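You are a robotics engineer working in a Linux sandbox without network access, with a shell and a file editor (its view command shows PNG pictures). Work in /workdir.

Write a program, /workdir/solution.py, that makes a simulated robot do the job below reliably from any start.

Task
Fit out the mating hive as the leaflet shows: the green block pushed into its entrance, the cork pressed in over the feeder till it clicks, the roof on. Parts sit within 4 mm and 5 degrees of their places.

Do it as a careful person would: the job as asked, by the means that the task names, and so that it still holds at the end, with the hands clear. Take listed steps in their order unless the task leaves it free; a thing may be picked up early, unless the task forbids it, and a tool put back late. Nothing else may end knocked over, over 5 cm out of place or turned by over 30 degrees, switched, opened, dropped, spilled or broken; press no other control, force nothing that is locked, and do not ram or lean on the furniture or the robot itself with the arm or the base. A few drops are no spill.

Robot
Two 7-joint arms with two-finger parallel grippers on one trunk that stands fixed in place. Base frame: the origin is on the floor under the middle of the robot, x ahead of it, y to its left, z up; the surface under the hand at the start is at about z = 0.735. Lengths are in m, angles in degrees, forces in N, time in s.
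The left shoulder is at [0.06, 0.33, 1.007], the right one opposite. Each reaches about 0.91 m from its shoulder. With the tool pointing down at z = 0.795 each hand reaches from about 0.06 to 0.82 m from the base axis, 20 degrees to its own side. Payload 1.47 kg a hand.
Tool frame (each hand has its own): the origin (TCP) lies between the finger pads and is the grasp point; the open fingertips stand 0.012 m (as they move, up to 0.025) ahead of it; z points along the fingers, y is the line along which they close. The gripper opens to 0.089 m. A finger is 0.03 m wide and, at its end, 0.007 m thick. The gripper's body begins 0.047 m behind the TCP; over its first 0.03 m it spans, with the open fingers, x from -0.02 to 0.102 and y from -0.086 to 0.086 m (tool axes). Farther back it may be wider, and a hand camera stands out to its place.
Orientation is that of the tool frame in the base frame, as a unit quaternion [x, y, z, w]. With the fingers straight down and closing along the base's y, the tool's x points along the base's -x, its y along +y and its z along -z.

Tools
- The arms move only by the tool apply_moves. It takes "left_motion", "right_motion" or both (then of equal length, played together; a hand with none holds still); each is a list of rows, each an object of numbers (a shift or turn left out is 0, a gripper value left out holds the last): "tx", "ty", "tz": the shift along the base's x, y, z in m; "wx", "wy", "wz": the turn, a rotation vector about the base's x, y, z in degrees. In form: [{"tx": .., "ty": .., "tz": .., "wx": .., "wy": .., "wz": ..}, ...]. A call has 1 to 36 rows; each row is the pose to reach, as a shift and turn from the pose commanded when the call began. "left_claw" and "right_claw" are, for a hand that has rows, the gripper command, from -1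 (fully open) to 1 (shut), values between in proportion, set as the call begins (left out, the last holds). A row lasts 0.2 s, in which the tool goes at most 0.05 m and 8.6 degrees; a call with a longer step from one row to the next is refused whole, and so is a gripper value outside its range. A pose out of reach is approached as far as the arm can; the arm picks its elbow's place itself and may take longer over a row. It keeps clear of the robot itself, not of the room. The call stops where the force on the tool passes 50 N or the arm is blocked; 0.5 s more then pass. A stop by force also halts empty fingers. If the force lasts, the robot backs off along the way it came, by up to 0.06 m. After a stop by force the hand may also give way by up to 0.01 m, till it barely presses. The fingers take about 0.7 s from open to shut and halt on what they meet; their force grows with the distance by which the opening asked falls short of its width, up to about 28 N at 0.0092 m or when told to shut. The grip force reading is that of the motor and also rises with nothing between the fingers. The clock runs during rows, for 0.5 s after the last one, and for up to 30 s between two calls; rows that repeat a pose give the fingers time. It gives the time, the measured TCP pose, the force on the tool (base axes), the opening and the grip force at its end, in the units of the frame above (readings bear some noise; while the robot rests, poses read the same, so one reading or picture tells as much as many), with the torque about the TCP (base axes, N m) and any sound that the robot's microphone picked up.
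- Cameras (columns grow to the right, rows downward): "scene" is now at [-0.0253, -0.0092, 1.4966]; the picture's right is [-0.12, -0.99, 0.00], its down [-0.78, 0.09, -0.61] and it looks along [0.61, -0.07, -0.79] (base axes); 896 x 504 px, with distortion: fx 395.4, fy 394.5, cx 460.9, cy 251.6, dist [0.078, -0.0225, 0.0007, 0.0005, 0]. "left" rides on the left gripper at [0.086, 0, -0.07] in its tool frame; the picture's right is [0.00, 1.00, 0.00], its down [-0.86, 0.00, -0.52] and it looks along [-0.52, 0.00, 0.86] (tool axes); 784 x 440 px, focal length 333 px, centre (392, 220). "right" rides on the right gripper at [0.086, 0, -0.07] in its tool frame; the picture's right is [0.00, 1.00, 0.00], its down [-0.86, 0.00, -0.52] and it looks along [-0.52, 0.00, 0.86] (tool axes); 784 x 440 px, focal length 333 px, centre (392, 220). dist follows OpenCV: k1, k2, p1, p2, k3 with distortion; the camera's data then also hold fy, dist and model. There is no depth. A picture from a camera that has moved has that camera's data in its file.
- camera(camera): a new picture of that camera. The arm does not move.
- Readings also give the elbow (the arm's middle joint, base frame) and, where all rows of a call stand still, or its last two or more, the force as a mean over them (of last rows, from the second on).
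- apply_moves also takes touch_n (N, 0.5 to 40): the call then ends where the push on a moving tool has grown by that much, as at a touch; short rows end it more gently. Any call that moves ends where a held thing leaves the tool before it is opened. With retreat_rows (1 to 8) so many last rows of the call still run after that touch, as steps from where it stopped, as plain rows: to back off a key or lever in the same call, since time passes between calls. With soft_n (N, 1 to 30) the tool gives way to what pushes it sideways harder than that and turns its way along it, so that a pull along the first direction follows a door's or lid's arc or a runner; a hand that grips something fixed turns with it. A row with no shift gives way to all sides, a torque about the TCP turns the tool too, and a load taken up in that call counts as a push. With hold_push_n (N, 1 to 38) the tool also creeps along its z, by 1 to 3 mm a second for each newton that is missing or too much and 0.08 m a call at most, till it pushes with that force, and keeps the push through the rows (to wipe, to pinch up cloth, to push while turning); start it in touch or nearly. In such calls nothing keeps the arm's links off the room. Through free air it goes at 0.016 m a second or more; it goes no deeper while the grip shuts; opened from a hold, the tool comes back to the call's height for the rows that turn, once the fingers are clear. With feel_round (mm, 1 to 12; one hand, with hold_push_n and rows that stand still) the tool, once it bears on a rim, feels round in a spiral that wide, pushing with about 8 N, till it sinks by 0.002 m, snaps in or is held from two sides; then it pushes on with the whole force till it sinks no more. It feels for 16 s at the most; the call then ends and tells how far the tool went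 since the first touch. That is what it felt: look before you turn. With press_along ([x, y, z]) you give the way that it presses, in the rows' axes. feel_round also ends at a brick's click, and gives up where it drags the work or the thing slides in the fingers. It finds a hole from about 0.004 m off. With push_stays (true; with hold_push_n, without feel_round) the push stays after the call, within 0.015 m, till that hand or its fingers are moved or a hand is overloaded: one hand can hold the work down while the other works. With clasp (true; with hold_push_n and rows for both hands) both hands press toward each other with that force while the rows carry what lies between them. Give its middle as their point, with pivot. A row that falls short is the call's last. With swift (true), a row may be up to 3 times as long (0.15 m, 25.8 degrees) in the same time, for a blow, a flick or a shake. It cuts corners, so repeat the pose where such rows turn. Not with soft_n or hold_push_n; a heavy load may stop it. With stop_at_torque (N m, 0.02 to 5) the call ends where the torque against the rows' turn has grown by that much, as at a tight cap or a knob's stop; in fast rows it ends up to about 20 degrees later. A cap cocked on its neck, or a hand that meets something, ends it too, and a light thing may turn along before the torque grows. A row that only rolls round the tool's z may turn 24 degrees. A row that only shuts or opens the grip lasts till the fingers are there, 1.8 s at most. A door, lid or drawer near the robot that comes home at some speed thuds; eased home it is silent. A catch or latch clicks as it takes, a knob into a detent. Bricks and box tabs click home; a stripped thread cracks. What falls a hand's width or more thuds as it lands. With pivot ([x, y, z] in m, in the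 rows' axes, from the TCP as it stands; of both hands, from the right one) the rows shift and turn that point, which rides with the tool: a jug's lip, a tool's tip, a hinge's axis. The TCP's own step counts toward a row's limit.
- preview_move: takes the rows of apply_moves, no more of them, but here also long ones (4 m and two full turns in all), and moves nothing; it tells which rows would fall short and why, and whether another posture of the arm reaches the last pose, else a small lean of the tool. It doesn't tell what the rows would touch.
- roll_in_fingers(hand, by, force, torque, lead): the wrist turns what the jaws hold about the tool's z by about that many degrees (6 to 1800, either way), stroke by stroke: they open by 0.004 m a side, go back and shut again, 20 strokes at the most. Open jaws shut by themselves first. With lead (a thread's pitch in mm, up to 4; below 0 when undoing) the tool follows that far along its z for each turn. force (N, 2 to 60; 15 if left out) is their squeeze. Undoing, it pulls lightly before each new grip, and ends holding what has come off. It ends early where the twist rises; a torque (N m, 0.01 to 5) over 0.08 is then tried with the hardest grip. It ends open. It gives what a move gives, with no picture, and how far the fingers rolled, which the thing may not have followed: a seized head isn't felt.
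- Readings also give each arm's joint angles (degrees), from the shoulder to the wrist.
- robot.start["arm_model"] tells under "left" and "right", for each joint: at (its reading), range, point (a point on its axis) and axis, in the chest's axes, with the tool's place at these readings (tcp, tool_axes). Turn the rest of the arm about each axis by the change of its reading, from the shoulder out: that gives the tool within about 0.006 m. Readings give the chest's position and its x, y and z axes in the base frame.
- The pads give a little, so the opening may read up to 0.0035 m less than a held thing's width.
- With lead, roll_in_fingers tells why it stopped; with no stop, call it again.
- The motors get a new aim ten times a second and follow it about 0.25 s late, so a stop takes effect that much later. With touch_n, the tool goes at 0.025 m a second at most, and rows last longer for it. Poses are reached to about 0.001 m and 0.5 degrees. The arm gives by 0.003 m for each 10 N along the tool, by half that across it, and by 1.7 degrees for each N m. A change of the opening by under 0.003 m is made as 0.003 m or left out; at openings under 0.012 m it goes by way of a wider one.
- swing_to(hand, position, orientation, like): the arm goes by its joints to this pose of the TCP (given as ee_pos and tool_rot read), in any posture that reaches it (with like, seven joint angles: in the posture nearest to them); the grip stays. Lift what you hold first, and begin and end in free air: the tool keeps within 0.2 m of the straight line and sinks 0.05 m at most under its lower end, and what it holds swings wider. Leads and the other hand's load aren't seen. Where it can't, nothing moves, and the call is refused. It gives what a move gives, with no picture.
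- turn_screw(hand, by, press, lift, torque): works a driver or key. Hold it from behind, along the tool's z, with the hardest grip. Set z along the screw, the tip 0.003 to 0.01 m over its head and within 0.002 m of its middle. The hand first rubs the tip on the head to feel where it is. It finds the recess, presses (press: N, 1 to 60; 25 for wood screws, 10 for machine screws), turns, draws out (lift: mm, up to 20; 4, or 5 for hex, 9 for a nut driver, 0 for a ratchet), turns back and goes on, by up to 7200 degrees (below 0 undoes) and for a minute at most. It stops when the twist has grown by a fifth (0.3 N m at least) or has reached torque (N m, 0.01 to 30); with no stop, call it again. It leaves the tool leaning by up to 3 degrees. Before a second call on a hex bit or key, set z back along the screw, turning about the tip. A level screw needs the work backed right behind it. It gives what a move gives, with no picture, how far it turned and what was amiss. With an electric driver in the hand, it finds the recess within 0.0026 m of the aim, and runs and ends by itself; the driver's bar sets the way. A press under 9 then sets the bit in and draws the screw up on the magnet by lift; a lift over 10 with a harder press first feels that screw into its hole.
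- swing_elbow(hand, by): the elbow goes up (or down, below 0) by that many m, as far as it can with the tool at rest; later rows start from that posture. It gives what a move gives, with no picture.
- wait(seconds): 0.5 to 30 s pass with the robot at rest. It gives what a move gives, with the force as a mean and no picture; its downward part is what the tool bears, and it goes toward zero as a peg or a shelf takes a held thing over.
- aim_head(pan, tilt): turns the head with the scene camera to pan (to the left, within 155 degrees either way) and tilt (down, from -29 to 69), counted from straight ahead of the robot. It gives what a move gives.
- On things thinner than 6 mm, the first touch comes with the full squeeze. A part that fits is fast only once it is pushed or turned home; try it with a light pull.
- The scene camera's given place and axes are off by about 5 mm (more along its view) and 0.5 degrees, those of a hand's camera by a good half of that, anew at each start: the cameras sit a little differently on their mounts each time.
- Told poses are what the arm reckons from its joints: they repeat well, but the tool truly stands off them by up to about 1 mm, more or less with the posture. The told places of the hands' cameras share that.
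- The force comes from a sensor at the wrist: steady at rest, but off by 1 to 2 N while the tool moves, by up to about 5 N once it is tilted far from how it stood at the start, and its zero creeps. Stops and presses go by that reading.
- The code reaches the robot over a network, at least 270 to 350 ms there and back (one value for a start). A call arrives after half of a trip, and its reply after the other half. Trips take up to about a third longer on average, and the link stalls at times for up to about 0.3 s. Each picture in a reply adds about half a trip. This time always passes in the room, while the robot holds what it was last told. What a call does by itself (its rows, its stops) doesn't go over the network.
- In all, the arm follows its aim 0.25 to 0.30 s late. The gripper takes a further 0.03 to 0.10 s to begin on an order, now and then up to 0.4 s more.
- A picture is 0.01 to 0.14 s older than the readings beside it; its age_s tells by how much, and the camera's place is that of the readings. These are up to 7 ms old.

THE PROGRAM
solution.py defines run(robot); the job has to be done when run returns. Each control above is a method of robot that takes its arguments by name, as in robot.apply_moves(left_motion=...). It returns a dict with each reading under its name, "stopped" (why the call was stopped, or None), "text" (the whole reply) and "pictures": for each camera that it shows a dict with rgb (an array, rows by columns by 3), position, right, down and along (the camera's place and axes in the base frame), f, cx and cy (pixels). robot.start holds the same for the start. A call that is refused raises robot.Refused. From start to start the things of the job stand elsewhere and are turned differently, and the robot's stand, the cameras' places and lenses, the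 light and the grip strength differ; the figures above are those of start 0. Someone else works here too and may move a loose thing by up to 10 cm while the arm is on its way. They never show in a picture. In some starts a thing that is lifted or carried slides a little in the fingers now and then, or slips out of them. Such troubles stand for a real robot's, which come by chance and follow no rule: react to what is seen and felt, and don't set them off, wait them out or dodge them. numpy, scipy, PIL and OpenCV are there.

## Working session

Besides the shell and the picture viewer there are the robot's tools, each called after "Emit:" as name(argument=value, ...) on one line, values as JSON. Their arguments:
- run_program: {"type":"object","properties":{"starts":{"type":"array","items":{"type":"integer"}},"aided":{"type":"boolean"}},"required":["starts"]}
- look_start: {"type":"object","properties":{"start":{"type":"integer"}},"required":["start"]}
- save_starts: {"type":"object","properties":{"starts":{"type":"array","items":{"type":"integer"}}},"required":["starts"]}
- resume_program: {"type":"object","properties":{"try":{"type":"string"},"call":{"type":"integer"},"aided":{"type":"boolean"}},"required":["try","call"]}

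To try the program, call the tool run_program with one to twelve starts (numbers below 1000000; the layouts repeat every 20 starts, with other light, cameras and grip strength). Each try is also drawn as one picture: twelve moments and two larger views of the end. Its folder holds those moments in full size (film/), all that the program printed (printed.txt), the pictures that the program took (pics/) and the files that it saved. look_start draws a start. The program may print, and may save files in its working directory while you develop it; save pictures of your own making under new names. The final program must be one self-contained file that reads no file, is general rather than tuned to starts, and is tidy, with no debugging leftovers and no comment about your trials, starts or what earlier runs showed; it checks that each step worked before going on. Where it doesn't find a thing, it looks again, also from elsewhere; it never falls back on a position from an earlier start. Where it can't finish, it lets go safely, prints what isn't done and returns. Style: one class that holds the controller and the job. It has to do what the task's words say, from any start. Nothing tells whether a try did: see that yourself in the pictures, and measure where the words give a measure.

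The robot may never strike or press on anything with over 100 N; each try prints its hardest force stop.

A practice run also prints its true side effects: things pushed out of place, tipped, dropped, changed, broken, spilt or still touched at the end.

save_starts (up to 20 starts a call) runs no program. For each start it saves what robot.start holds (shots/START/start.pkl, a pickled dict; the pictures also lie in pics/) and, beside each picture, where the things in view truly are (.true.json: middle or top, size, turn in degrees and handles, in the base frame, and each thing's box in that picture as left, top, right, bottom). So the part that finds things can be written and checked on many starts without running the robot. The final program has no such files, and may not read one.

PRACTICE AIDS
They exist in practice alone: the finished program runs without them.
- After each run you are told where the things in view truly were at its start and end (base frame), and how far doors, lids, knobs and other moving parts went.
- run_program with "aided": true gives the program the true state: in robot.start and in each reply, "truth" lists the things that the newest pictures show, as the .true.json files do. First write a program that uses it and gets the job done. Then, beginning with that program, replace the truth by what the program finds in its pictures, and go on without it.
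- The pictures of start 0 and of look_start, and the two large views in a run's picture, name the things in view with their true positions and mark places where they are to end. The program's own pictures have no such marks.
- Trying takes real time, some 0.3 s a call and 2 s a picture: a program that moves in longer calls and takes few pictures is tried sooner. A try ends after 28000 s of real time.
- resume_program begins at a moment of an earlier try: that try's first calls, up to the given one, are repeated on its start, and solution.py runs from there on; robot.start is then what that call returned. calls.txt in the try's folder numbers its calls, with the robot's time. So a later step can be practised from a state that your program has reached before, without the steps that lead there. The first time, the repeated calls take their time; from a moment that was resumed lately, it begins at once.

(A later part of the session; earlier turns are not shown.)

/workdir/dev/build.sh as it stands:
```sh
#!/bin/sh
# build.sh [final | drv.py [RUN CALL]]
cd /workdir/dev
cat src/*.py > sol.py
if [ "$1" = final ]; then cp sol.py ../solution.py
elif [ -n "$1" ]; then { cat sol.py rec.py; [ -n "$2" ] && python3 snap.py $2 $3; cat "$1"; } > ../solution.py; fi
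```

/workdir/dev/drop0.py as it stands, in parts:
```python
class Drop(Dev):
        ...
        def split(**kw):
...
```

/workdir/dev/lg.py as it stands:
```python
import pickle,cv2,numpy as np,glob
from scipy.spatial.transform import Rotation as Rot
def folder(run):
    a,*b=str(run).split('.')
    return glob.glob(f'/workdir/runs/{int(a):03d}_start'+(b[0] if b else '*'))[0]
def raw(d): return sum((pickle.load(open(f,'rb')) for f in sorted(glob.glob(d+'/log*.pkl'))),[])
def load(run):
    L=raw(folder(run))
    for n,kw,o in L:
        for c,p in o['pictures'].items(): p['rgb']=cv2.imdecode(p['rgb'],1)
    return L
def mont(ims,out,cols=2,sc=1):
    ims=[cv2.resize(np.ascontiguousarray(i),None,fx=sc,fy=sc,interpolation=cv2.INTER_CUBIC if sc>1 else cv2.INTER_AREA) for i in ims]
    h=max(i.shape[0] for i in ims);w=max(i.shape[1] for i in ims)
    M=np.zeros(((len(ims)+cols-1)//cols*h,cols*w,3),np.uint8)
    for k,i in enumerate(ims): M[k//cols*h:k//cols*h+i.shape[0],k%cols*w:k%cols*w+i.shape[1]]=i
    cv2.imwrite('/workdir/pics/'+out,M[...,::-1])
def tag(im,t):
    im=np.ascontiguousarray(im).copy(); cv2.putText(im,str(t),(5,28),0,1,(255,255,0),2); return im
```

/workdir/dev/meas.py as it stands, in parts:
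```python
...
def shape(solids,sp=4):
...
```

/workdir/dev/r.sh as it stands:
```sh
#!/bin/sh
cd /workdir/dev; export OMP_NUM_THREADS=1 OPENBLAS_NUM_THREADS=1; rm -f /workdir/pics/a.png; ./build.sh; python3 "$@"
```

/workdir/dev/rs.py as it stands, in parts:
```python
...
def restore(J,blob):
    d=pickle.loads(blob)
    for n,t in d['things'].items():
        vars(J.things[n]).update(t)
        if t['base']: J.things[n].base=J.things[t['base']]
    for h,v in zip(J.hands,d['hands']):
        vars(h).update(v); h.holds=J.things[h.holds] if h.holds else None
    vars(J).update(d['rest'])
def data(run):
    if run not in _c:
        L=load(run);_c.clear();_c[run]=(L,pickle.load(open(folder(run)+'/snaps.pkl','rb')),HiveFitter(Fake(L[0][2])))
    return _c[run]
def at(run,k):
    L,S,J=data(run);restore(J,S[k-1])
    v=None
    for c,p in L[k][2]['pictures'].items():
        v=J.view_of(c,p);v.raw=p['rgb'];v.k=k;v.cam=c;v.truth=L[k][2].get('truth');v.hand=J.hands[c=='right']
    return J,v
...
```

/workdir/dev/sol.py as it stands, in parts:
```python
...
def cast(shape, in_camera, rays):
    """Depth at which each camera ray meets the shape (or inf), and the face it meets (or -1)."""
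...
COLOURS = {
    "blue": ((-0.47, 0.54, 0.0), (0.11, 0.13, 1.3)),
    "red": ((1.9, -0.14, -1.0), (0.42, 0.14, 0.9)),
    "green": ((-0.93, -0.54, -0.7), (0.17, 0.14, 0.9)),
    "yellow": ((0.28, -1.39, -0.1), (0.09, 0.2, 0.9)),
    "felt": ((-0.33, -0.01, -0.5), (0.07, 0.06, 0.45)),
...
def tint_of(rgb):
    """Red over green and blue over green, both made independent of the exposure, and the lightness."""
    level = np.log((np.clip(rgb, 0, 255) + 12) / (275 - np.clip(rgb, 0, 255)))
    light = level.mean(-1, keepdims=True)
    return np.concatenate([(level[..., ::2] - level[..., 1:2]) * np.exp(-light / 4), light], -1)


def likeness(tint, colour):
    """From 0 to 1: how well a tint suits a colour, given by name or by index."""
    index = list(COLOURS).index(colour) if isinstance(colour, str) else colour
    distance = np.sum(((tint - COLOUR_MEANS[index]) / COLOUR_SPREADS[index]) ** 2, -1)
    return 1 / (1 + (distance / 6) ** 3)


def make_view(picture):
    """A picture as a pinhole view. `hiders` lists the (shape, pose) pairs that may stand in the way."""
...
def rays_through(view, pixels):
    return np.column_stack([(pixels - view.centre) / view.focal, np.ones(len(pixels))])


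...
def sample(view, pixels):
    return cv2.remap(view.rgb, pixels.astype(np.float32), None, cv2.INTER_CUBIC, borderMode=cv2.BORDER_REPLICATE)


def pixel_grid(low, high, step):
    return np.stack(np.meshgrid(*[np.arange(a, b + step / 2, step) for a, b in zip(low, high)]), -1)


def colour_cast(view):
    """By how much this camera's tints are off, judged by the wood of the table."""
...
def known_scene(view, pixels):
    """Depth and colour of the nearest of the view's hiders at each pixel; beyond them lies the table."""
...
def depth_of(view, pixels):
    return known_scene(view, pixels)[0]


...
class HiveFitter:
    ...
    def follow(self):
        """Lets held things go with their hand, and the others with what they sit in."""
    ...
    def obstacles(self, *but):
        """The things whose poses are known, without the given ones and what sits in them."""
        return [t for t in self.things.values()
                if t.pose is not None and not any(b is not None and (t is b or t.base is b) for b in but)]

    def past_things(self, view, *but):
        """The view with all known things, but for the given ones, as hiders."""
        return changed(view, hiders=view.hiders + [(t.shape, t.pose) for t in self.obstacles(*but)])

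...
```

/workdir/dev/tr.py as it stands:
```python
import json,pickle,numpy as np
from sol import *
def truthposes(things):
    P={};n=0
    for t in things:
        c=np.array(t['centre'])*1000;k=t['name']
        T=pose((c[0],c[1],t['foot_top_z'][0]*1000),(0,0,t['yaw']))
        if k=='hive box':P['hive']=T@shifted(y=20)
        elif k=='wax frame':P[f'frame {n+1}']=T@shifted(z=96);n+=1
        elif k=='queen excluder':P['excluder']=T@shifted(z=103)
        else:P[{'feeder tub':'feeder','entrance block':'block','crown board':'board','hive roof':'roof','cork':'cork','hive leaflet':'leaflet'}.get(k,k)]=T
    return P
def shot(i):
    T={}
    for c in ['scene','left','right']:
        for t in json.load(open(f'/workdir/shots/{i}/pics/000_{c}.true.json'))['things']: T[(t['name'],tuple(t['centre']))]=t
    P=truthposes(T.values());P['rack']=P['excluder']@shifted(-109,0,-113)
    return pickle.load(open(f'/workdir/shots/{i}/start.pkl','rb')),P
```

View /workdir/runs/026_start42/film.png

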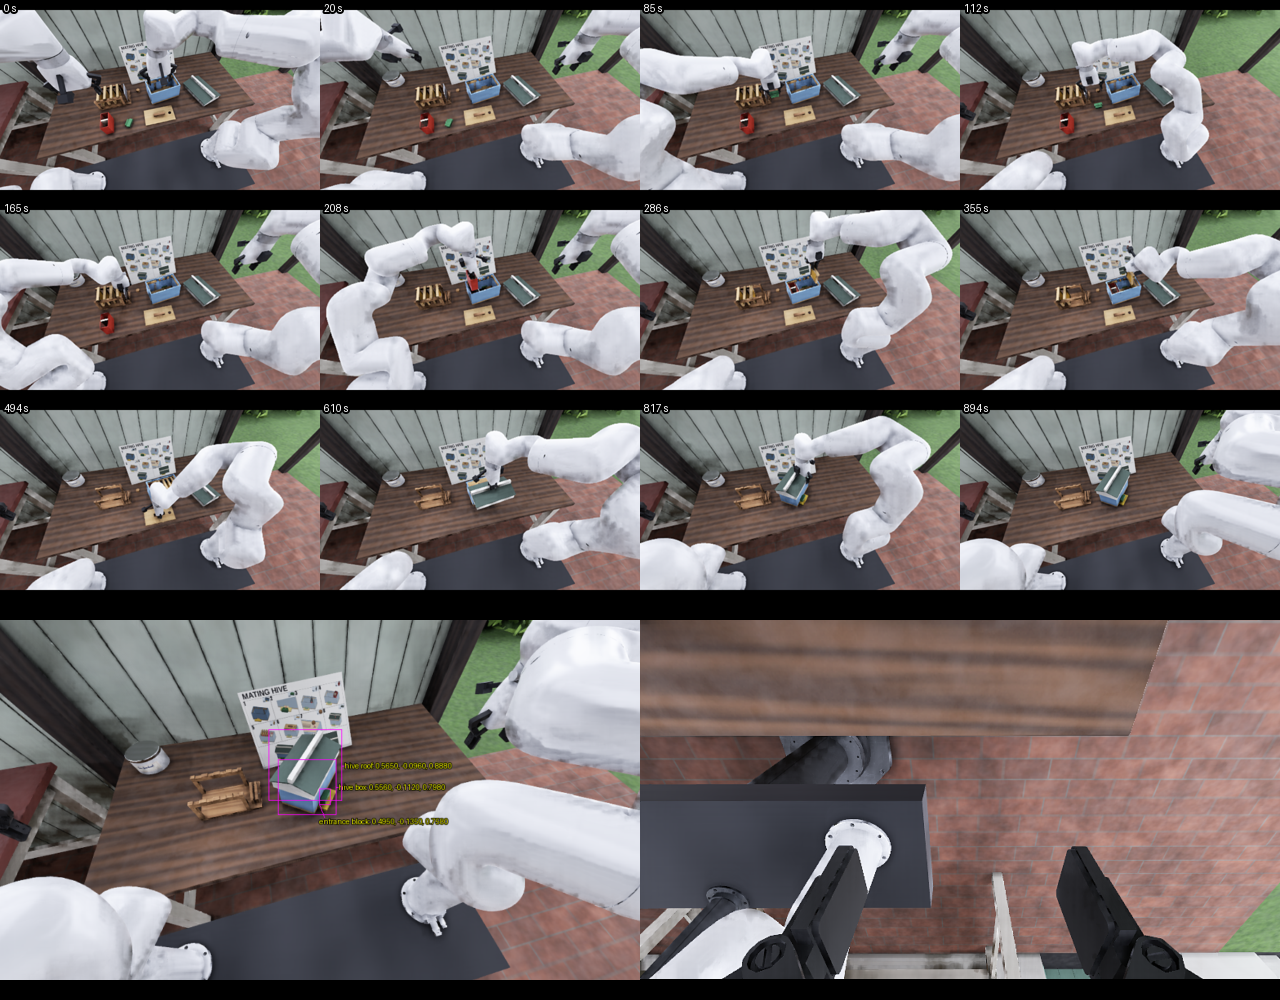

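```bash
cd /workdir/dev; cat ../runs/026_start43/dev.txt | cut -c1-200 | sed -n '1,12p;/PLAN frame 3/,$p' | head -90
```

```text
14 t32 survey cpu 29 hive err 3.0 -1.8 3.3 yaw 0.0 tilt 0; rack no truth; leaflet err -17.9 0.2 1.6 yaw -0.3 tilt 0; block err 1.6 -2.5 -0.0 yaw -0.1 tilt 0; feeder err 0.0 -1.5 -0.1 yaw -0.0 tilt 0; 
14 t32 PLAN block : block left lean 30 cost 2.8  cpu 1
   17 t65 obs block moved 3.7 0.5 sh 0.77 col 0.99 n 98 err 1.1 1.2 -0.1 yaw 0.4 tilt 0
!! SETBACK 22 the fingers missed the block
34 t101 survey cpu 3 hive err 2.4 -1.8 3.6 yaw 0.0 tilt 0; rack no truth; leaflet err -17.9 0.2 1.6 yaw -0.3 tilt 0; block err 2.0 -2.7 -0.0 yaw 0.6 tilt 0; feeder err 0.8 -1.1 -0.0 yaw -0.3 tilt 0; b
34 t101 PLAN block : block right lean 16 cost 3.4  cpu 1
   36 t111 obs block moved 2.7 0.6 sh 0.90 col 0.57 n 130 err 0.9 -0.2 -0.2 yaw 0.1 tilt 0
   39 t123 took w58.1 [0.5 0.3 0. ]
   42 t128 held [0.2 -0.8 -2.3 | 0.2 2.8 -0.0] w58.1 err -1.6 -2.1 1.1 yaw -0.2 tilt 0
   42 t128 obs hive moved 5.4 0.2 sh 0.84 col 0.88 n 578 err -0.6 0.1 -0.2 yaw -0.1 tilt 0
   45 t136 held [0.2 -0.0 0.8 | -0.0 -1.1 -0.0] w58.1 err -1.6 -2.0 0.3 yaw 0.0 tilt 3
   48 t143 let go at [-35.0 -70.5 14.1 | -0.0 -0.1 -0.0] [-1.1  0.  -0.1]
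145 t361 PLAN frame 3 : frame 3 right lean 30 cost 1.8  cpu 0
!! SETBACK 147 the frame 3 isn't where it was
   165 t421 PIN frame 3 [578.9 148.2 785. ] [580.4 152.2 849.6 | -0.1 -0.0 -89.6] slant 0 err 0.4 0.2 0.6 yaw 0.4 tilt 0 cpu 9
165 t421 survey cpu 23 hive err 4.1 -0.3 2.7 yaw 1.1 tilt 0; rack no truth; leaflet err -17.9 0.2 1.6 yaw -0.3 tilt 0; frame 3 err 0.4 0.2 0.6 yaw 0.4 tilt 0; board err 1.2 -5.3 0.4 yaw -0.1 tilt 0; c
165 t421 PLAN frame 3 : frame 3 right lean 30 cost 1.8  cpu 0
   168 t440 obs frame 3 moved 0.7 0.4 sh 0.94 col 0.56 n 102 err 0.4 -0.5 0.7 yaw 0.1 tilt 0
   171 t448 took w15.9 [0.7 0.5 1. ]
   174 t452 held [-0.2 0.0 0.4 | 0.0 0.0 -0.0] w15.9 err 0.2 -0.4 0.0 yaw -0.1 tilt 0
   174 t452 obs hive moved 4.4 0.8 sh 0.60 col 0.48 n 563 err 0.4 -0.5 0.4 yaw 0.3 tilt 0
   177 t461 held [-0.7 0.1 1.4 | 0.0 0.0 -0.1] w15.9 err 0.5 -0.9 -1.3 yaw 0.1 tilt 0
   179 t467 let go at [-48.7 0.6 114.4 | 0.1 -0.4 -0.3] [0.7 0.5 0.4]
   184 t473 inspect [-48.9 0.6 115.1 | 0.0 0.0 -0.2] err -0.3 -0.9 -0.8 yaw 0.1 tilt 0 | hive err 0.6 -0.8 0.1 yaw 0.3 tilt 0
184 t473 PLAN frame 4 : frame 4 left lean 0 cost 5.9  cpu 0
   187 t482 obs frame 4 moved 0.2 0.0 sh 0.94 col 0.99 n 112 err 0.6 0.1 0.8 yaw 0.4 tilt 0
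   190 t488 took w15.9 [-0.6 -0.9  0. ]
   193 t493 held [0.1 -0.0 0.0 | -0.0 0.0 0.0] w15.9 err 0.9 -0.3 0.4 yaw 0.3 tilt 1
   193 t493 obs hive moved 2.2 0.1 sh 0.75 col 0.59 n 857 err 1.0 -1.7 1.9 yaw 0.4 tilt 0
   196 t500 held [0.0 -0.0 -0.2 | 0.0 0.0 0.0] w15.9 err 1.5 -0.3 1.4 yaw 0.4 tilt 0
   198 t506 let go at [-82.9 -0.5 117.6 | 0.2 0.5 -0.2] [-0.6 -0.6  0.5]
   203 t513 inspect [-82.3 0.6 115.8 | 0.1 0.1 0.0] err 1.5 -0.5 1.7 yaw 0.5 tilt 0 | hive err 1.4 -0.7 2.1 yaw 0.5 tilt 0
203 t513 PLAN board : board right lean 0 cost 0.7  cpu 0
   207 t527 obs board moved 5.3 0.2 sh 0.92 col 0.64 n 258 err -0.2 -0.2 0.0 yaw -0.3 tilt 0
   210 t537 took w18.1 [0.4 0.1 0.4]
   213 t542 held [-1.9 0.1 -0.6 | 0.1 0.2 0.0] w18.1 err -0.1 -1.1 -0.7 yaw -0.2 tilt 0
   213 t542 obs hive moved 2.8 0.4 sh 0.54 col 0.52 n 322 err -0.1 0.2 -0.0 yaw 0.1 tilt 0
   218 t557 let go at [0.4 -0.2 118.2 | 0.2 -0.1 0.1] [0.7 0.4 0.4]
   223 t563 inspect [-0.3 -0.1 117.4 | -0.1 0.2 0.2] err 0.6 -0.3 -0.6 yaw 0.3 tilt 0 | hive err 0.9 -0.8 -0.0 yaw 0.1 tilt 0
223 t563 PLAN cork : cork left lean 0 cost 1.6 to [447.5 -16.5 735.0 | 0.0 0.0 0.0] cpu 3
   226 t576 obs cork moved 1.1 3.9 sh 0.86 col 0.93 n 73 err 0.8 -0.7 0.0 yaw 3.0 tilt 0
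   229 t587 took w28.9 [-0.8 -0.9 -0.3]
   232 t592 held [0.6 0.0 -2.0 | -0.0 -0.0 0.0] w28.9 err 0.6 -0.2 0.8 yaw 6.0 tilt 1
   235 t603 let go at [-167.2 -139.3 0.8 | 0.3 0.0 84.0] [-0.5 -0.6  0.2]
238 t608 PLAN cork : cork right lean 0 cost 0.7  cpu 0
   241 t618 obs cork moved 1.0 0.0 sh 0.79 col 0.94 n 68 err 0.3 0.5 0.0 yaw 6.0 tilt 0
   244 t630 took w29.6 [0.8 0.3 0.6]
   247 t636 held [-0.6 0.0 0.4 | -0.0 -0.5 0.0] w29.6 err 0.0 -0.5 -0.1 yaw 6.6 tilt 1
!! SETBACK 247 the hive isn't where it was
253 t649 survey cpu 10 hive err 3.3 -3.2 1.0 yaw 0.6 tilt 0; rack no truth; leaflet err -17.9 0.2 1.6 yaw -0.3 tilt 0; cork err 0.5 -1.1 -0.3 yaw 6.4 tilt 1; roof err 0.4 -0.1 0.1 yaw -0.1 tilt 0
253 t649 PLAN cork : cork right lean 1 cost 0.5  cpu 0
   257 t667 held [-0.0 -0.0 0.1 | 0.0 -0.2 0.0] w29.6 err -0.1 -0.6 -0.4 yaw 6.1 tilt 1
!! SETBACK 257 the hive isn't where it was
263 t680 survey cpu 5 hive err 3.3 -2.9 1.0 yaw 0.4 tilt 0; rack no truth; leaflet err -17.9 0.2 1.6 yaw -0.3 tilt 0; cork err 0.4 0.2 -0.7 yaw 6.3 tilt 1; roof err 0.4 -0.1 0.1 yaw -0.1 tilt 0
263 t680 PLAN cork : cork right lean 1 cost 0.4  cpu 0
   267 t695 held [-0.1 -0.0 0.1 | 0.0 -0.2 0.0] w29.2 err 0.4 -0.4 0.0 yaw -4.2 tilt 1
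!! SETBACK 267 the hive isn't where it was
273 t707 survey cpu 9 hive err 4.0 -3.3 0.6 yaw 0.4 tilt 0; rack no truth; leaflet err -17.9 0.2 1.6 yaw -0.3 tilt 0; cork err 0.5 -0.6 -0.5 yaw -3.8 tilt 1; roof err 0.4 -0.1 0.1 yaw -0.1 tilt 0
273 t707 PLAN cork : cork right lean 2 cost 0.4  cpu 0
   277 t726 held [-0.0 -0.0 0.1 | 0.0 0.0 0.0] w29.2 err -0.2 -0.1 -0.2 yaw -4.3 tilt 1
   277 t726 obs hive moved 4.6 0.1 sh 0.56 col 0.55 n 327 err 0.3 -0.5 0.4 yaw 0.3 tilt 0
   280 t735 let go at [77.2 0.6 118.9 | 0.2 -0.2 0.3] [0.8 0.3 0.9]
   285 t741 inspect [76.8 0.0 117.3 | -0.2 0.2 0.2] err -0.3 -0.6 -2.2 yaw -4.5 tilt 0 | hive err 0.3 -0.5 0.4 yaw 0.3 tilt 0
   HEARD 294 snap
295 t759 PLAN roof : roof right lean 0 cost 0.5  cpu 0
   297 t762 obs roof moved 0.3 0.1 sh 0.98 col 0.96 n 267 err 0.4 -0.5 0.2 yaw -0.0 tilt 0
   300 t771 took w18.1 [0.7 0.3 0.8]
   303 t778 held [0.0 0.3 -0.1 | 0.4 0.0 0.0] w18.1 err 0.5 -0.5 0.3 yaw -0.1 tilt 0
   303 t778 obs hive moved 1.3 0.0 sh 0.48 col 0.68 n 128 err 1.5 -0.7 0.4 yaw 0.4 tilt 0
   306 t787 let go at [0.8 -0.3 113.4 | -0.4 -0.4 0.5] [ 0.7  0.5 -1.6]
   311 t793 inspect [-0.1 -0.0 112.1 | -0.0 0.1 0.5] err 0.4 -0.4 0.4 yaw -0.1 tilt 0 | hive err 1.5 -0.7 0.4 yaw 0.4 tilt 0
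312 t800 END
```

```bash
cd /workdir/dev; cat ../runs/026_start50/dev.txt | cut -c1-200 | sed -n '/PLAN frame 1/,$p' | head -50; echo; cat ../runs/026_start51/dev.txt | cut -c1-220 | sed -n '1,30p;/no room/,$p' | head -40
```

```text
130 t357 PLAN frame 1 : frame 1 right lean 0 cost 0.7  cpu 0
   132 t362 obs frame 1 moved 1.0 0.0 sh 0.99 col 0.99 n 122 err 0.0 -1.3 -0.7 yaw 0.3 tilt 0
   135 t368 took w16.0 [-0.2  0.2  0.7]
   HEARD 137 thud
   STOP 137 stopped in row 5 (right hand): the held thing left the tool; the commanded pose is now the measured one
!! SETBACK 137 the frame 1 slipped out of the fingers
   154 t419 PIN frame 1 [517.3 -37.2 785. ] [518.1 -36.8 829.5 | -0.2 -0.2 -89.6] slant 0 err 0.1 -1.9 -1.5 yaw 0.4 tilt 0 cpu 10
154 t419 survey cpu 28 hive err 0.6 -1.8 -0.1 yaw 0.3 tilt 0; rack no truth; leaflet err -18.9 0.4 1.6 yaw -0.2 tilt 0; frame 1 err 0.1 -1.9 -1.5 yaw 0.4 tilt 0; board err 0.4 -3.1 0.5 yaw 0.3 tilt 0;
154 t419 PLAN frame 1 : frame 1 right lean 0 cost 3.4  cpu 0
   156 t434 obs frame 1 moved 0.2 0.0 sh 1.00 col 1.00 n 126 err -0.1 -1.9 -1.3 yaw 0.4 tilt 0
   159 t441 took w16.0 [-0.3  0.2  0.8]
   162 t446 held [0.1 -0.0 3.0 | -0.6 0.0 -0.3] w16.0 err -4.3 -2.0 4.1 yaw 0.6 tilt 7
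   162 t446 obs hive moved 0.5 0.1 sh 0.68 col 0.84 n 772 err 0.3 -2.1 -0.4 yaw 0.3 tilt 0
   173 t473 held [0.2 0.0 9.7 | -0.5 0.0 0.6] w16.0 err -5.7 -2.1 -5.3 yaw -0.5 tilt 8
   173 t473 obs hive moved 0.4 0.0 sh 0.67 col 0.84 n 776 err 0.5 -2.1 -0.1 yaw 0.3 tilt 0
!! SETBACK 181 the frame 1 doesn't go into its place
188 t508 survey cpu 1 hive err 1.5 -1.0 1.4 yaw 0.2 tilt 0; rack no truth; leaflet err -18.9 0.4 1.6 yaw -0.2 tilt 0; frame 1 err -5.6 -1.4 -5.3 yaw -0.4 tilt 8; board err 0.6 -2.5 0.8 yaw 0.2 tilt 0;
188 t508 PLAN frame 1 : frame 1 right lean 1 cost 0.3 to [479.6 66.6 847.9 | -0.0 -0.1 -89.9] cpu 0
   192 t517 held [0.2 0.0 -0.9 | 0.1 0.0 -0.1] w16.0 err -5.0 -0.6 -4.3 yaw 0.2 tilt 8
   192 t517 obs rack moved 0.5 0.1 sh 0.64 col 0.87 n 509 no truth
   202 t543 held [-0.2 0.0 -0.7 | -0.5 0.0 0.4] w16.0 err -6.6 -1.4 -3.6 yaw -0.2 tilt 10
   202 t543 obs rack moved 0.3 0.0 sh 0.65 col 0.88 n 509 no truth
!! SETBACK 209 the frame 1 doesn't go into its place
216 t578 survey cpu 1 hive err 1.2 -0.6 2.2 yaw 0.3 tilt 0; rack no truth; leaflet err -18.9 0.4 1.6 yaw -0.2 tilt 0; frame 1 err -7.4 -1.1 -3.1 yaw -0.8 tilt 10; board err 0.4 -2.1 1.1 yaw 0.3 tilt 0
216 t578 PLAN frame 1 : frame 1 right lean 2 cost 4.3 to [480.3 66.9 848.3 | -0.0 -0.1 -89.8] cpu 0
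   219 t586 held [-0.0 -0.1 -0.8 | 0.7 0.0 -0.4] w16.0 err -7.2 -1.2 -2.9 yaw -0.5 tilt 10
   219 t586 obs rack moved 0.3 0.0 sh 0.66 col 0.87 n 528 no truth
   229 t613 held [-0.2 0.3 -0.4 | -0.6 0.0 0.5] w16.0 err -7.8 -2.0 -2.5 yaw -0.3 tilt 11
   229 t613 obs rack moved 0.2 0.0 sh 0.66 col 0.87 n 507 no truth
!! SETBACK 236 the frame 1 doesn't go into its place
243 t648 survey cpu 1 hive err 1.2 -0.1 2.6 yaw 0.2 tilt 0; rack no truth; leaflet err -18.9 0.4 1.6 yaw -0.2 tilt 0; frame 1 err -7.7 -1.0 -0.6 yaw -0.8 tilt 11; board err 0.4 -1.9 1.3 yaw 0.2 tilt 0
243 t648 PLAN frame 1 : frame 1 right lean 1 cost 0.9 to [480.5 67.0 848.1 | -0.2 0.0 90.2] cpu 0
   247 t661 held [-0.1 -0.3 0.5 | -0.3 0.0 0.4] w16.0 err 7.8 -0.9 -1.3 yaw -1.1 tilt 11
   247 t661 obs rack moved 1.0 0.2 sh 0.67 col 0.72 n 551 no truth
   257 t688 held [0.1 -0.7 -2.2 | 0.8 0.0 -0.3] w16.0 err 10.6 -2.3 1.8 yaw -0.4 tilt 15
   257 t688 obs rack moved 0.4 0.0 sh 0.64 col 0.84 n 514 no truth
!! SETBACK 264 the frame 1 doesn't go into its place
272 t728 survey cpu 1 hive err 1.7 -0.6 3.2 yaw 0.3 tilt 0; rack no truth; leaflet err -18.9 0.4 1.6 yaw -0.2 tilt 0; frame 1 err -11.5 -1.0 1.3 yaw -1.0 tilt 16; board err 0.9 -1.4 1.3 yaw 0.3 tilt 0
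272 t728 PLAN frame 1 : frame 1 right lean 1 cost 4.9 to [479.9 66.7 848.1 | 0.0 0.1 90.2] cpu 0
   276 t740 held [0.1 -0.3 -1.2 | 0.5 0.0 -0.2] w16.0 err 11.0 -2.1 2.1 yaw -0.6 tilt 16
   276 t740 obs rack moved 0.3 0.0 sh 0.67 col 0.84 n 540 no truth
   286 t767 held [0.2 0.1 -1.2 | 0.4 0.0 0.0] w16.0 err 11.6 -2.4 3.2 yaw -0.7 tilt 16
   286 t767 obs rack moved 0.4 0.1 sh 0.65 col 0.85 n 528 no truth
!! SETBACK 293 the frame 1 doesn't go into its place
301 t806 survey cpu 1 hive err 1.7 -0.2 3.0 yaw 0.3 tilt 0; rack no truth; leaflet err -18.9 0.4 1.6 yaw -0.2 tilt 0; frame 1 err -13.1 0.2 5.2 yaw -0.9 tilt 19; board err 0.9 -1.8 1.4 yaw 0.3 tilt 0;
301 t806 PLAN frame 1 : frame 1 right lean 0 cost 4.9 to [510.4 -201.2 854.1 | -0.2 -0.2 -93.7] cpu 0
   304 t814 held [0.1 1.0 -0.2 | -0.8 0.0 0.1] w16.0 err -12.8 -1.6 6.3 yaw -0.7 tilt 18
   304 t814 obs hive moved 3.5 0.2 sh 0.65 col 0.82 n 744 err 0.8 -1.8 0.0 yaw 0.3 tilt 0
   314 t841 held [0.2 0.1 -0.5 | -0.4 -0.0 0.1] w16.0 err -9.5 -0.6 5.0 yaw -0.8 tilt 16
   314 t841 obs hive moved 0.4 0.0 sh 0.65 col 0.84 n 752 err 0.1 -1.9 -0.2 yaw 0.3 tilt 0

14 t32 survey cpu 34 hive err -1.2 1.5 -1.3 yaw -0.5 tilt 0; rack no truth; leaflet err -19.8 0.3 1.6 yaw 0.3 tilt 0; block err 0.0 2.3 -0.0 yaw 0.4 tilt 0; feeder err -1.4 1.7 -0.0 yaw -0.5 tilt 0; board err 0.6 1.5 0.4
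14 t32 PLAN block : block right lean 15 cost 3.1 to [372.1 -33.3 735.0 | 0.0 0.0 135.0] cpu 2
   16 t67 obs block moved 1.8 0.9 sh 0.65 col 0.92 n 113 err 0.0 0.5 -0.1 yaw -0.4 tilt 0
   19 t79 took w58.0 [ 0.5 -0.2  0. ]
   22 t83 held [0.4 0.5 -0.5 | 0.0 0.0 -0.1] w58.0 err 0.4 0.1 0.6 yaw 0.2 tilt 0
   25 t94 let go at [196.8 160.4 1.5 | -0.1 0.2 44.6] [ 0.4 -0.3  0.7]
28 t99 PLAN block : block right lean 16 cost 2.2  cpu 1
   30 t102 obs block moved 0.5 0.1 sh 0.85 col 0.98 n 122 err 0.7 0.9 -0.2 yaw -0.1 tilt 0
   33 t113 took w58.0 [-0.7 -0.6  0. ]
   36 t118 held [-0.8 -0.4 -2.0 | 0.1 4.3 0.0] w58.0 err 1.8 1.6 1.2 yaw -0.2 tilt 2
   36 t118 obs hive moved 3.0 0.1 sh 0.91 col 0.95 n 611 err 1.1 0.8 0.4 yaw -0.4 tilt 0
!! SETBACK 36 the block can't be lined up
42 t129 survey cpu 1 hive err -1.9 -0.1 0.5 yaw -0.4 tilt 0; rack no truth; leaflet err -19.8 0.3 1.6 yaw 0.3 tilt 0; block err 1.8 0.3 1.0 yaw 0.1 tilt 2; feeder err -2.1 -0.2 -0.1 yaw -0.2 tilt 0; board err -1.7 0.6 0.
42 t129 PLAN block : block right lean 21 cost 2.5 to [397.1 -83.3 735.0 | 0.0 0.0 180.0] cpu 0
   45 t138 held [1.3 -0.6 -1.2 | 0.1 0.4 0.0] w58.0 err -1.0 3.5 1.2 yaw -0.1 tilt 2
   48 t149 let go at [147.7 135.7 1.5 | 0.1 0.3 89.2] [-0.1 -0.4  0.7]
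51 t154 PLAN block : block right lean 16 cost 2.2  cpu 1
   53 t156 obs block moved 3.6 0.2 sh 0.92 col 0.96 n 132 err 0.7 0.1 -0.0 yaw 0.2 tilt 0
   56 t167 took w58.0 [-0.3 -0.1  0.2]
   59 t173 held [-0.5 -0.0 0.8 | 0.1 -0.1 -0.1] w58.0 err 0.1 0.5 -0.1 yaw -0.2 tilt 0
   59 t173 obs hive moved 3.1 0.1 sh 0.92 col 0.94 n 599 err 1.1 0.7 0.5 yaw -0.3 tilt 0
   STOP 61 stopped in row 25 (right hand): the held thing left the tool; the commanded pose is now the measured one
!! SETBACK 61 the block slipped out of the fingers
   STOP 62 stopped in row 3 (right hand): the held thing left the tool; the commanded pose is now the measured one
   79 t228 PIN block [ 625.1 -244.9  785. ] [626.3 -248.0 746.3 | -1.1 -0.1 113.8] slant 1 err 0.2 1.1 -0.7 yaw 0.8 tilt 0 cpu 7
79 t228 survey cpu 19 hive err 0.9 0.6 0.3 yaw -0.2 tilt 0; rack no truth; leaflet err -19.8 0.3 1.6 yaw 0.3 tilt 0; block err 0.2 1.1 -0.7 yaw 0.8 tilt 0; feeder err -0.3 4.4 -0.1 yaw -0.5 tilt 0; board err 0.5 1.5 0.7 
79 t228 PLAN block : block right lean 16 cost 2.5  cpu 0
   81 t238 obs block moved 0.7 0.3 sh 0.88 col 0.96 n 123 err -0.3 0.6 -0.7 yaw 1.0 tilt 0
   84 t249 took w58.0 [ 0.2 -0.1  0.3]
   87 t253 held [0.2 -0.0 0.2 | -0.1 0.2 0.2] w58.0 err -1.6 0.4 2.9 yaw 0.7 tilt 17
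!! SETBACK 263 there is no room to fit the board
275 t695 survey cpu 7 hive err -2.1 -1.2 0.4 yaw 0.1 tilt 0; rack no truth; leaflet err -19.8 0.3 1.6 yaw 0.3 tilt 0; board err 0.8 1.6 1.2 yaw 0.1 tilt 0; cork err -2.7 -0.8 -0.1 yaw 3.8 tilt 0; roof err 1.1 1.2 0.3 yaw
!! SETBACK 275 there is no room to fit the board
286 t728 survey cpu 5 hive err -2.2 -0.9 0.2 yaw 0.1 tilt 0; rack no truth; leaflet err -19.8 0.3 1.6 yaw 0.3 tilt 0; board err 0.8 1.3 1.2 yaw 0.0 tilt 0; cork err -2.6 -0.2 -0.1 yaw 5.1 tilt 0; roof err 1.2 1.2 0.3 yaw
!! SETBACK 286 there is no room to fit the board
297 t760 survey cpu 7 hive err -2.2 -0.9 -0.1 yaw 0.1 tilt 0; rack no truth; leaflet err -19.8 0.3 1.6 yaw 0.3 tilt 0; board err 0.8 1.7 1.2 yaw 0.1 tilt 0; cork err -2.6 -0.3 -0.1 yaw 2.8 tilt 0; roof err 1.2 1.4 0.3 ya
!! SETBACK 297 there is no room to fit the board
308 t794 survey cpu 7 hive err -2.1 -1.8 -0.1 yaw 0.1 tilt 0; rack no truth; leaflet err -19.8 0.3 1.6 yaw 0.3 tilt 0; board err 0.9 1.3 1.2 yaw 0.0 tilt 0; cork err -2.3 0.2 -0.2 yaw 6.0 tilt 0; roof err 1.3 1.2 0.3 yaw
!! SETBACK 308 there is no room to fit the board
319 t824 survey cpu 6 hive err -1.7 -1.3 -0.0 yaw 0.1 tilt 0; rack no truth; leaflet err -19.8 0.3 1.6 yaw 0.3 tilt 0; board err 0.8 1.5 1.2 yaw 0.0 tilt 0; cork err -2.3 -0.7 -0.2 yaw 4.9 tilt 0; roof err 1.1 1.3 0.2 ya
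```

```bash
cd /workdir/dev; cat > x.py <<'E'
from rs import *
import glob
for d in sorted(glob.glob('/workdir/runs/026_*'))+sorted(glob.glob('/workdir/runs/02[01]_*')):
    try: L=pickle.load(open(d+'/log.pkl','rb'))[:16]
    except Exception: continue
    out={}
    for k,(n,kw,o) in enumerate(L):
        for c,p in o['pictures'].items():
            p=dict(p,rgb=cv2.imdecode(p['rgb'],1));v=make_view(p);out.setdefault(c,[]).append(colour_cast(v))
    print(d[-11:],' | '.join(c[0]+' '+' '.join(str(x) for x in out[c]) for c in('left','right')))
E
./r.sh x.py
```

```text
026_start40 l [0.   0.04 0.26] [0.01 0.05 0.05] [0.01 0.05 0.18] | r [-0.01  0.01  0.11] [-0.01  0.02  0.05] [-0.01  0.02 -0.  ]
026_start41 l [ 0.   -0.04 -0.29] [-0.01 -0.04 -0.2 ] [-0.01 -0.04 -0.34] | r [-0.01 -0.03 -0.3 ] [-0.   -0.03 -0.14] [-0.   -0.03 -0.2 ]
026_start42 l [ 0.14 -0.06  0.14] [ 0.13 -0.06  0.04] [ 0.13 -0.06  0.09] | r [ 0.08 -0.    0.08] [ 0.08 -0.01  0.06] [ 0.08 -0.01  0.17]
026_start43 l [-0.03  0.    0.45] [-0.04  0.01  0.39] [-0.05  0.01  0.25] | r [-0.04 -0.02  0.42] [-0.04 -0.01  0.46] [-0.05 -0.01  0.43]
026_start44 l [-0.07  0.04 -0.04] [-0.05  0.04 -0.12] [-0.06  0.04 -0.14] | r [ 0.04  0.   -0.17] [0.05 0.01 0.03] [ 0.04  0.01 -0.14]
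026_start45 l [-0.05  0.1  -0.48] [-0.06  0.1  -0.55] [-0.06  0.1  -0.42] | r [-0.05  0.07 -0.09] [-0.06  0.08 -0.23] [-0.06  0.08 -0.05]
026_start46 l [ 0.06 -0.02  0.03] [ 0.05 -0.02  0.01] [ 0.05 -0.02 -0.01] | r [-0.03  0.04 -0.1 ] [-0.03  0.04 -0.13] [-0.03  0.04 -0.11]
026_start47 l [ 0.12 -0.03 -0.11] [ 0.11 -0.03 -0.01] [ 0.11 -0.03 -0.11] | r [ 0.12 -0.08  0.06] [ 0.11 -0.08  0.  ] [ 0.11 -0.08  0.05]
026_start48 l [0.02 0.05 0.23] [0.01 0.05 0.12] [0.01 0.05 0.04] | r [-0.02  0.06  0.19] [-0.03  0.07  0.09] [-0.03  0.07  0.13]
026_start49 l [-0.   -0.01 -0.22] [-0.01 -0.01 -0.17] [-0.01 -0.01 -0.19] | r [ 0.02  0.   -0.23] [ 0.02  0.   -0.32] [ 0.02 -0.   -0.39]
026_start50 l [ 0.08 -0.13 -0.43] [ 0.07 -0.13 -0.31] [ 0.07 -0.13 -0.38] | r [ 0.08 -0.11 -0.24] [ 0.08 -0.1  -0.23] [ 0.08 -0.1  -0.28]
026_start51 l [ 0.13 -0.11  0.09] [ 0.13 -0.11 -0.12] [ 0.12 -0.1  -0.21] | r [ 0.08 -0.11  0.03] [ 0.08 -0.1  -0.12] [ 0.07 -0.1  -0.21]
020_start21 l [0.01 0.06 0.05] [-0.    0.06  0.17] [-0.01  0.06  0.07] | r [-0.09  0.11  0.33] [-0.1   0.11  0.32] [-0.1   0.11  0.33]
020_start22 l [ 0.07 -0.13 -0.08] [ 0.06 -0.13 -0.15] [ 0.06 -0.13 -0.11] | r [ 0.04 -0.04  0.01] [ 0.04 -0.04  0.09] [ 0.04 -0.04 -0.12]
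020_start23 l [ 0.03 -0.13  0.02] [ 0.02 -0.13 -0.11] [ 0.02 -0.12 -0.07] | r [ 0.08 -0.11 -0.25] [ 0.09 -0.11 -0.1 ] [ 0.08 -0.11 -0.17]
020_start24 l [ 0.05 -0.04  0.06] [ 0.05 -0.04 -0.09] [ 0.04 -0.03 -0.02] | r [ 0.03 -0.03  0.1 ] [ 0.03 -0.03  0.03] [ 0.03 -0.03 -0.04]
020_start25 l [ 0.06 -0.07 -0.46] [ 0.05 -0.06 -0.46] [ 0.05 -0.06 -0.29] | r [ 0.03 -0.07 -0.38] [ 0.04 -0.08 -0.32] [ 0.04 -0.08 -0.36]
020_start26 l [-0.01 -0.   -0.13] [-0.02  0.   -0.04] [-0.02  0.   -0.14] | r [-0.01  0.01 -0.19] [-0.01  0.01 -0.22] [-0.01  0.01 -0.3 ]
020_start30 l [ 0.12 -0.09 -0.3 ] [ 0.11 -0.08 -0.18] [ 0.11 -0.08 -0.35] | r [ 0.11 -0.08 -0.26] [ 0.11 -0.07 -0.16] [ 0.1  -0.07 -0.18]
020_start32 l [ 0.15 -0.08 -0.17] [ 0.14 -0.07 -0.15] [ 0.14 -0.07 -0.16] | r [ 0.04 -0.03 -0.22] [ 0.04 -0.03 -0.32] [ 0.04 -0.03 -0.32]
020_start36 l [-0.02  0.09 -0.2 ] [-0.02  0.09 -0.25] [-0.03  0.09 -0.26] | r [ 0.07  0.03 -0.21] [ 0.07  0.04 -0.27] [ 0.07  0.03 -0.06]
020_start38 l [ 0.08  0.   -0.18] [0.07 0.01 0.03] [0.06 0.01 0.03] | r [-0.03  0.03  0.08] [-0.03  0.04  0.1 ] [-0.04  0.04 -0.04]
021_start20 l [ 0.01 -0.02  0.55] [ 0.02 -0.01  0.5 ] [ 0.02 -0.01  0.41] | r [ 0.12 -0.07  0.4 ] [ 0.11 -0.07  0.23] [ 0.12 -0.06  0.41]
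021_start23 l [ 0.03 -0.13  0.02] [ 0.02 -0.13 -0.1 ] [ 0.02 -0.12 -0.07] | r [ 0.08 -0.11 -0.25] [ 0.09 -0.11 -0.1 ] [ 0.08 -0.11 -0.17]
021_start24 l [ 0.05 -0.04  0.06] [ 0.05 -0.04 -0.09] [ 0.04 -0.03 -0.03] | r [ 0.03 -0.03  0.1 ] [ 0.03 -0.03  0.03] [ 0.03 -0.03 -0.05]
021_start27 l [-0.03  0.02 -0.19] [-0.03  0.02 -0.34] [-0.04  0.02 -0.3 ] | r [-0.15  0.06 -0.17] [-0.16  0.06 -0.26] [-0.16  0.06 -0.26]
```

```bash
cd /workdir/dev; cat > x.py <<'E'
from rs import *
ims=[]
for k in (36,147,174,247,196):
    J,v=at('26.43',k);ims.append(tag(v.raw,k))
    for t in J.obstacles():
        vv=J.past_things(v,t);ic=inv(v.pose)@t.pose;px=pixel_grid((0,0),v.size-1,3).reshape(-1,2)
        d,f=cast(t.shape,ic,rays_through(v,px));m=(f>=0)&(d<depth_of(vv,px)+1)
        if m.sum()<60 or t.name in('leaflet','rack'): continue
        ti=tint_of(sample(v,px[None,m]))[0]-v.cast;cs=t.shape.colours[f[m]]
        print(k,t.name,'; '.join(f'{list(COLOURS)[c]} {np.median(ti[cs==c],0)} l{likeness(ti[cs==c],c).mean():.2f}' for c in set(cs) if (cs==c).sum()>30))
mont(ims[:4],'a.png',2)
E
./r.sh x.py
```

```text
36 hive blue [-0.56  0.61  0.85] l0.65; yellow [ 0.32 -1.46  0.34] l0.58; ply [ 0.19 -0.24 -0.47] l0.31
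36 block green [-1.16 -0.72  0.39] l0.50
36 excluder steel [ 0.02  0.05 -0.82] l0.64
36 feeder red [ 2.29 -0.25 -1.17] l0.94; white [0.06 0.   2.11] l0.50
36 frame 1 pine [ 0.42 -0.56 -1.68] l0.36
36 frame 2 wax [ 0.5  -0.82 -1.43] l0.73; pine [ 0.38 -0.49 -0.78] l0.45
36 frame 3 wax [ 0.47 -0.7  -1.04] l0.64; pine [ 0.38 -0.46 -0.49] l0.42
36 frame 4 pine [ 0.06 -0.46  1.82] l0.36
36 board pine [ 0.04 -0.53  1.8 ] l0.10; beech [ 0.54 -0.46  0.79] l0.44
36 roof white [-0.05  0.04 -0.18] l0.86; felt [-0.37 -0.   -0.08] l0.95
147 hive blue [-0.49  0.66 -0.11] l0.97; yellow [ 0.36 -1.39  0.14] l0.83; ply [ 0.35 -0.5  -1.47] l0.76
147 frame 3 pine [ 0.26 -0.7   1.51] l0.24
147 frame 4 wax [ 0.52 -0.77 -0.88] l0.78; pine [ 0.33 -0.66  1.39] l0.34
147 board pine [ 0.41 -0.58  0.95] l0.71; beech [ 0.5  -0.46 -0.73] l0.87
147 cork cork [ 0.67 -0.58  0.75] l0.29
174 hive blue [ 0.04  0.01 -0.56] l0.14; ply [ 0.29 -0.43 -0.76] l0.34
174 excluder steel [ 0.17 -0.25 -1.35] l0.38
174 feeder red [ 1.49 -0.16 -1.92] l0.71; white [ 0.27 -0.01 -0.05] l0.40
174 frame 1 wax [ 0.34 -0.55 -1.24] l0.17; pine [ 0.2  -0.66  1.5 ] l0.22
174 frame 2 pine [ 0.42 -0.62  1.08] l0.36
174 frame 3 pine [ 0.3  -0.5   0.83] l0.57
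174 frame 4 wax [ 0.66 -1.39 -0.74] l0.97; pine [ 0.38 -0.52 -0.63] l0.82
174 board pine [ 0.18 -0.48  0.56] l0.36
174 cork cork [ 0.6  -0.56  0.47] l0.59
174 roof white [-0.05  0.03 -0.37] l0.88; felt [-0.36 -0.01 -0.3 ] l0.97
247 hive blue [ 0.04 -0.48  1.38] l0.19; ply [ 0.09 -0.69  1.61] l0.06
247 board hole [ 0.28 -0.19 -1.3 ] l0.45; pine [ 0.06 -0.69  1.66] l0.13; beech [ 0.63 -0.47  0.35] l0.56
247 cork cork [ 0.5  -0.44 -0.41] l0.80
247 roof white [-0.05  0.03  0.04] l0.89; felt [-0.36 -0.01 -0.3 ] l0.97
196 hive blue [ 0.03  0.03 -0.18] l0.32; ply [ 0.33 -0.5  -0.97] l0.65
196 excluder steel [-0.03  0.11 -1.17] l0.84
196 feeder red [ 1.83 -0.13 -2.06] l0.78; white [ 0.07 -0.03  1.56] l0.59
196 frame 1 wax [ 0.49 -0.97 -2.32] l0.52; pine [ 0.34 -0.5   0.74] l0.87
196 frame 2 wax [ 0.36 -0.69 -1.7 ] l0.30; pine [ 0.33 -0.51  0.86] l0.83
196 frame 3 wax [ 0.29 -0.46 -1.17] l0.09; pine [ 0.34 -0.51  0.2 ] l0.79
196 frame 4 pine [ 0.31 -0.51  0.83] l0.96
196 board pine [ 0.3  -0.49  0.95] l0.78
196 roof white [-0.06  0.06 -0.41] l0.70; felt [-0.35  0.01 -0.34] l0.56
```

View /workdir/pics/a.png

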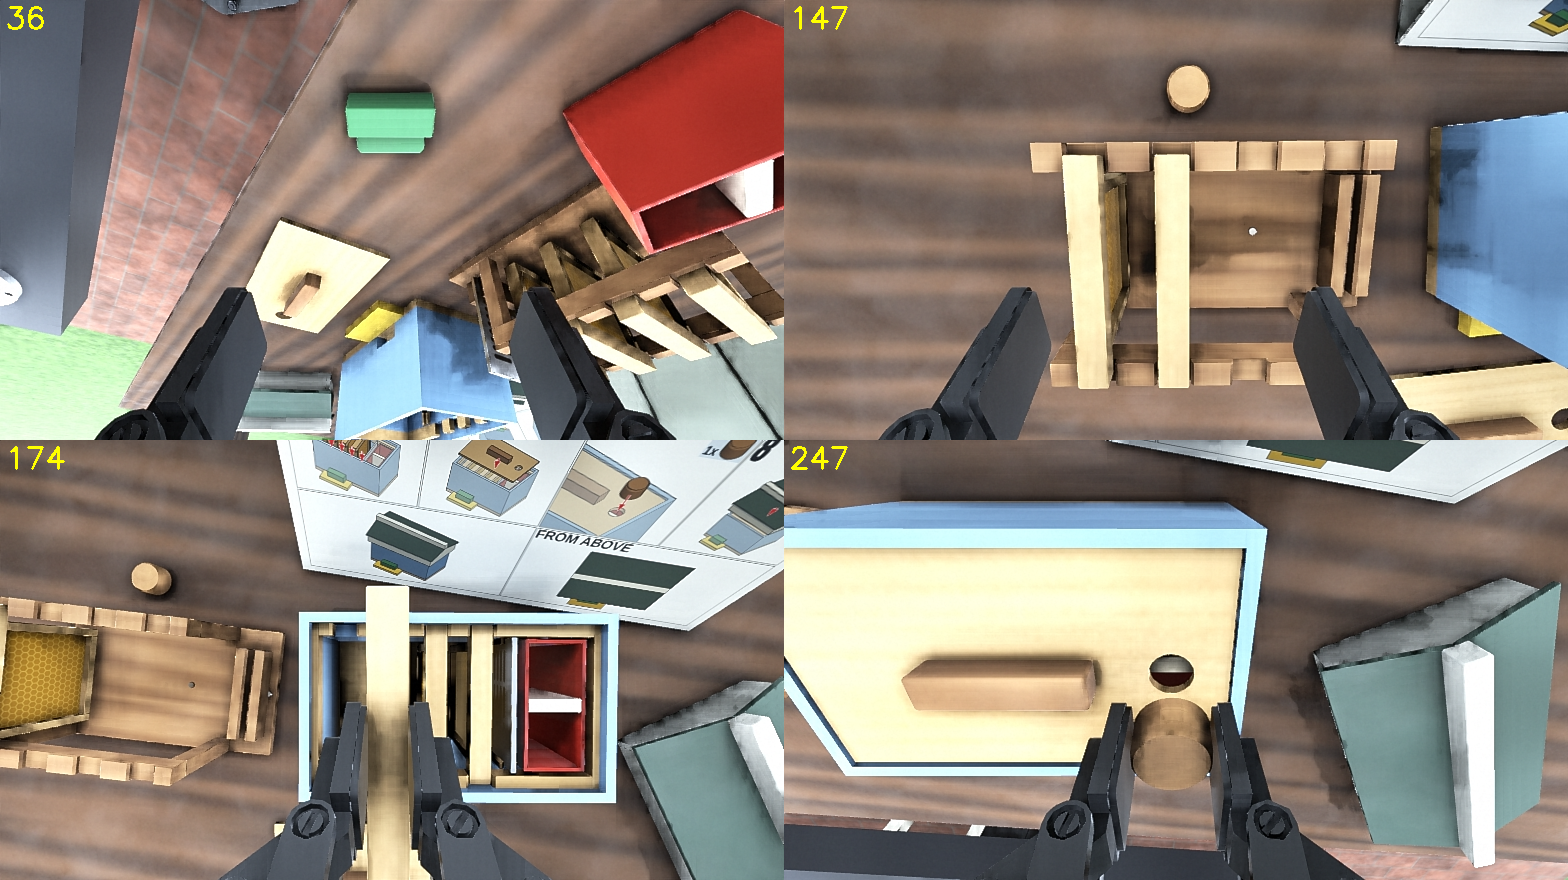

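```bash
cd /workdir/dev; cat > col2.py <<'E'
from rs import *
import glob,sys
D=[]
for d in sorted(glob.glob('/workdir/runs/026_*'))+sorted(glob.glob('/workdir/runs/020_*'))+sorted(glob.glob('/workdir/runs/021_*'))[:1]+sorted(glob.glob('/workdir/runs/021_start27'))+sorted(glob.glob('/workdir/runs/018_*')):
    run='%d.%s'%(int(d.split('/')[-1][:3]),d.split('start')[-1])
    try: L,S,J=data(run)
    except Exception as e: continue
    ks=[k for k,(n,kw,o) in enumerate(L) if n=='camera' and k>14 and kw['camera']!='scene' and k in S]
    for k in ks[::2]:
        J,v=at(run,k);restore(J,S[k]);J.follow()
        px=pixel_grid((0,0),v.size-1,5).reshape(-1,2);vv=J.past_things(v)
        cs=np.array([known_scene(vv,px+o)[1] for o in((0,0),(2.5,2.5),(-2.5,-2.5),(2.5,-2.5),(-2.5,2.5))]);m=(cs==cs[0]).all(0)
        rgb=sample(v,px[None,m])[0];c=cs[0][m]
        for ci in set(c):
            if list(COLOURS)[ci] in('table','black'): continue
            r=rgb[c==ci];r=r[np.random.permutation(len(r))[:60]]
            D.append((run,v.cam,k,ci,r,v.cast))
    print(run,len(D),flush=True)
pickle.dump(D,open('col2.pkl','wb'))
E
timeout 560 ./r.sh col2.py | tail -3
```

```text
20.38 4928
21.20 5122
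21.27 5347
```

```bash
cd /workdir/dev; cat > col3.py <<'E'
from rs import *
D=pickle.load(open('col2.pkl','rb'));N=list(COLOURS)
import collections
G=collections.defaultdict(list)
for run,cam,k,ci,r,cast in D: G[run,cam,N[ci]].append((r,cast))
names=['blue','green','red','yellow','pine','beech','cork','felt','white','steel','wax','ply']
print(' '*16,names)
keys=sorted({(r,c) for r,c,_ in G},key=lambda k:G[k+('blue',)][0][1][2])
for r,c in keys:
    s=''
    for n in names:
        if (r,c,n) in G:
            rgb=np.vstack([x for x,_ in G[r,c,n]]);s+=' %.2f'%likeness(tint_of(rgb)-G[r,c,n][0][1],n).mean()
        else: s+='  -  '
    print('%6s %s %5.2f'%(r,c[0],G[r,c,'blue'][0][1][2]),s)
# scatter plots: chroma against raw lightness
ims=[]
for n in ['blue','green','pine','beech','cork','yellow','red','wax']:
    T=np.vstack([np.c_[tint_of(r)-cast,r.max(1)] for run,cam,k,ci,r,cast in D if N[ci]==n]);im=np.zeros((380,390,3),np.float32)
    m,sd=COLOURS[n]
    for ch in(0,1):
        x=((T[:,2]+3)*60).astype(int).clip(0,389);y=(95+190*ch-(T[:,ch]-m[ch])/sd[ch]*14).astype(int).clip(190*ch,190*ch+189)
        np.add.at(im,(y,x,np.where(T[:,3]>250,0,1)),1)
    im=(255*np.clip(im/np.percentile(im[im>0],97),0,1)**.6).astype(np.uint8)
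    for ch in(0,1):
        for s in(-2,0,2): im[95+190*ch+14*s,::3]=(90,90,255)
    for l in range(-2,4): im[::4,(l+3)*60-1]=(90,90,255)
    ims.append(tag(im,n))
mont(ims,'a.png',4)
E
./r.sh col3.py
```

```text
                 ['blue', 'green', 'red', 'yellow', 'pine', 'beech', 'cork', 'felt', 'white', 'steel', 'wax', 'ply']Traceback (most recent call last):
  File "/workdir/dev/col3.py", line 8, in <module>
    keys=sorted({(r,c) for r,c,_ in G},key=lambda k:G[k+('blue',)][0][1][2])
  File "/workdir/dev/col3.py", line 8, in <lambda>
    keys=sorted({(r,c) for r,c,_ in G},key=lambda k:G[k+('blue',)][0][1][2])
                                                    ~~~~~~~~~~~~~~^^^
IndexError: list index out of range
```

View /workdir/pics/a.png

```text
The path /workdir/pics/a.png does not exist. Please provide a valid path.
```

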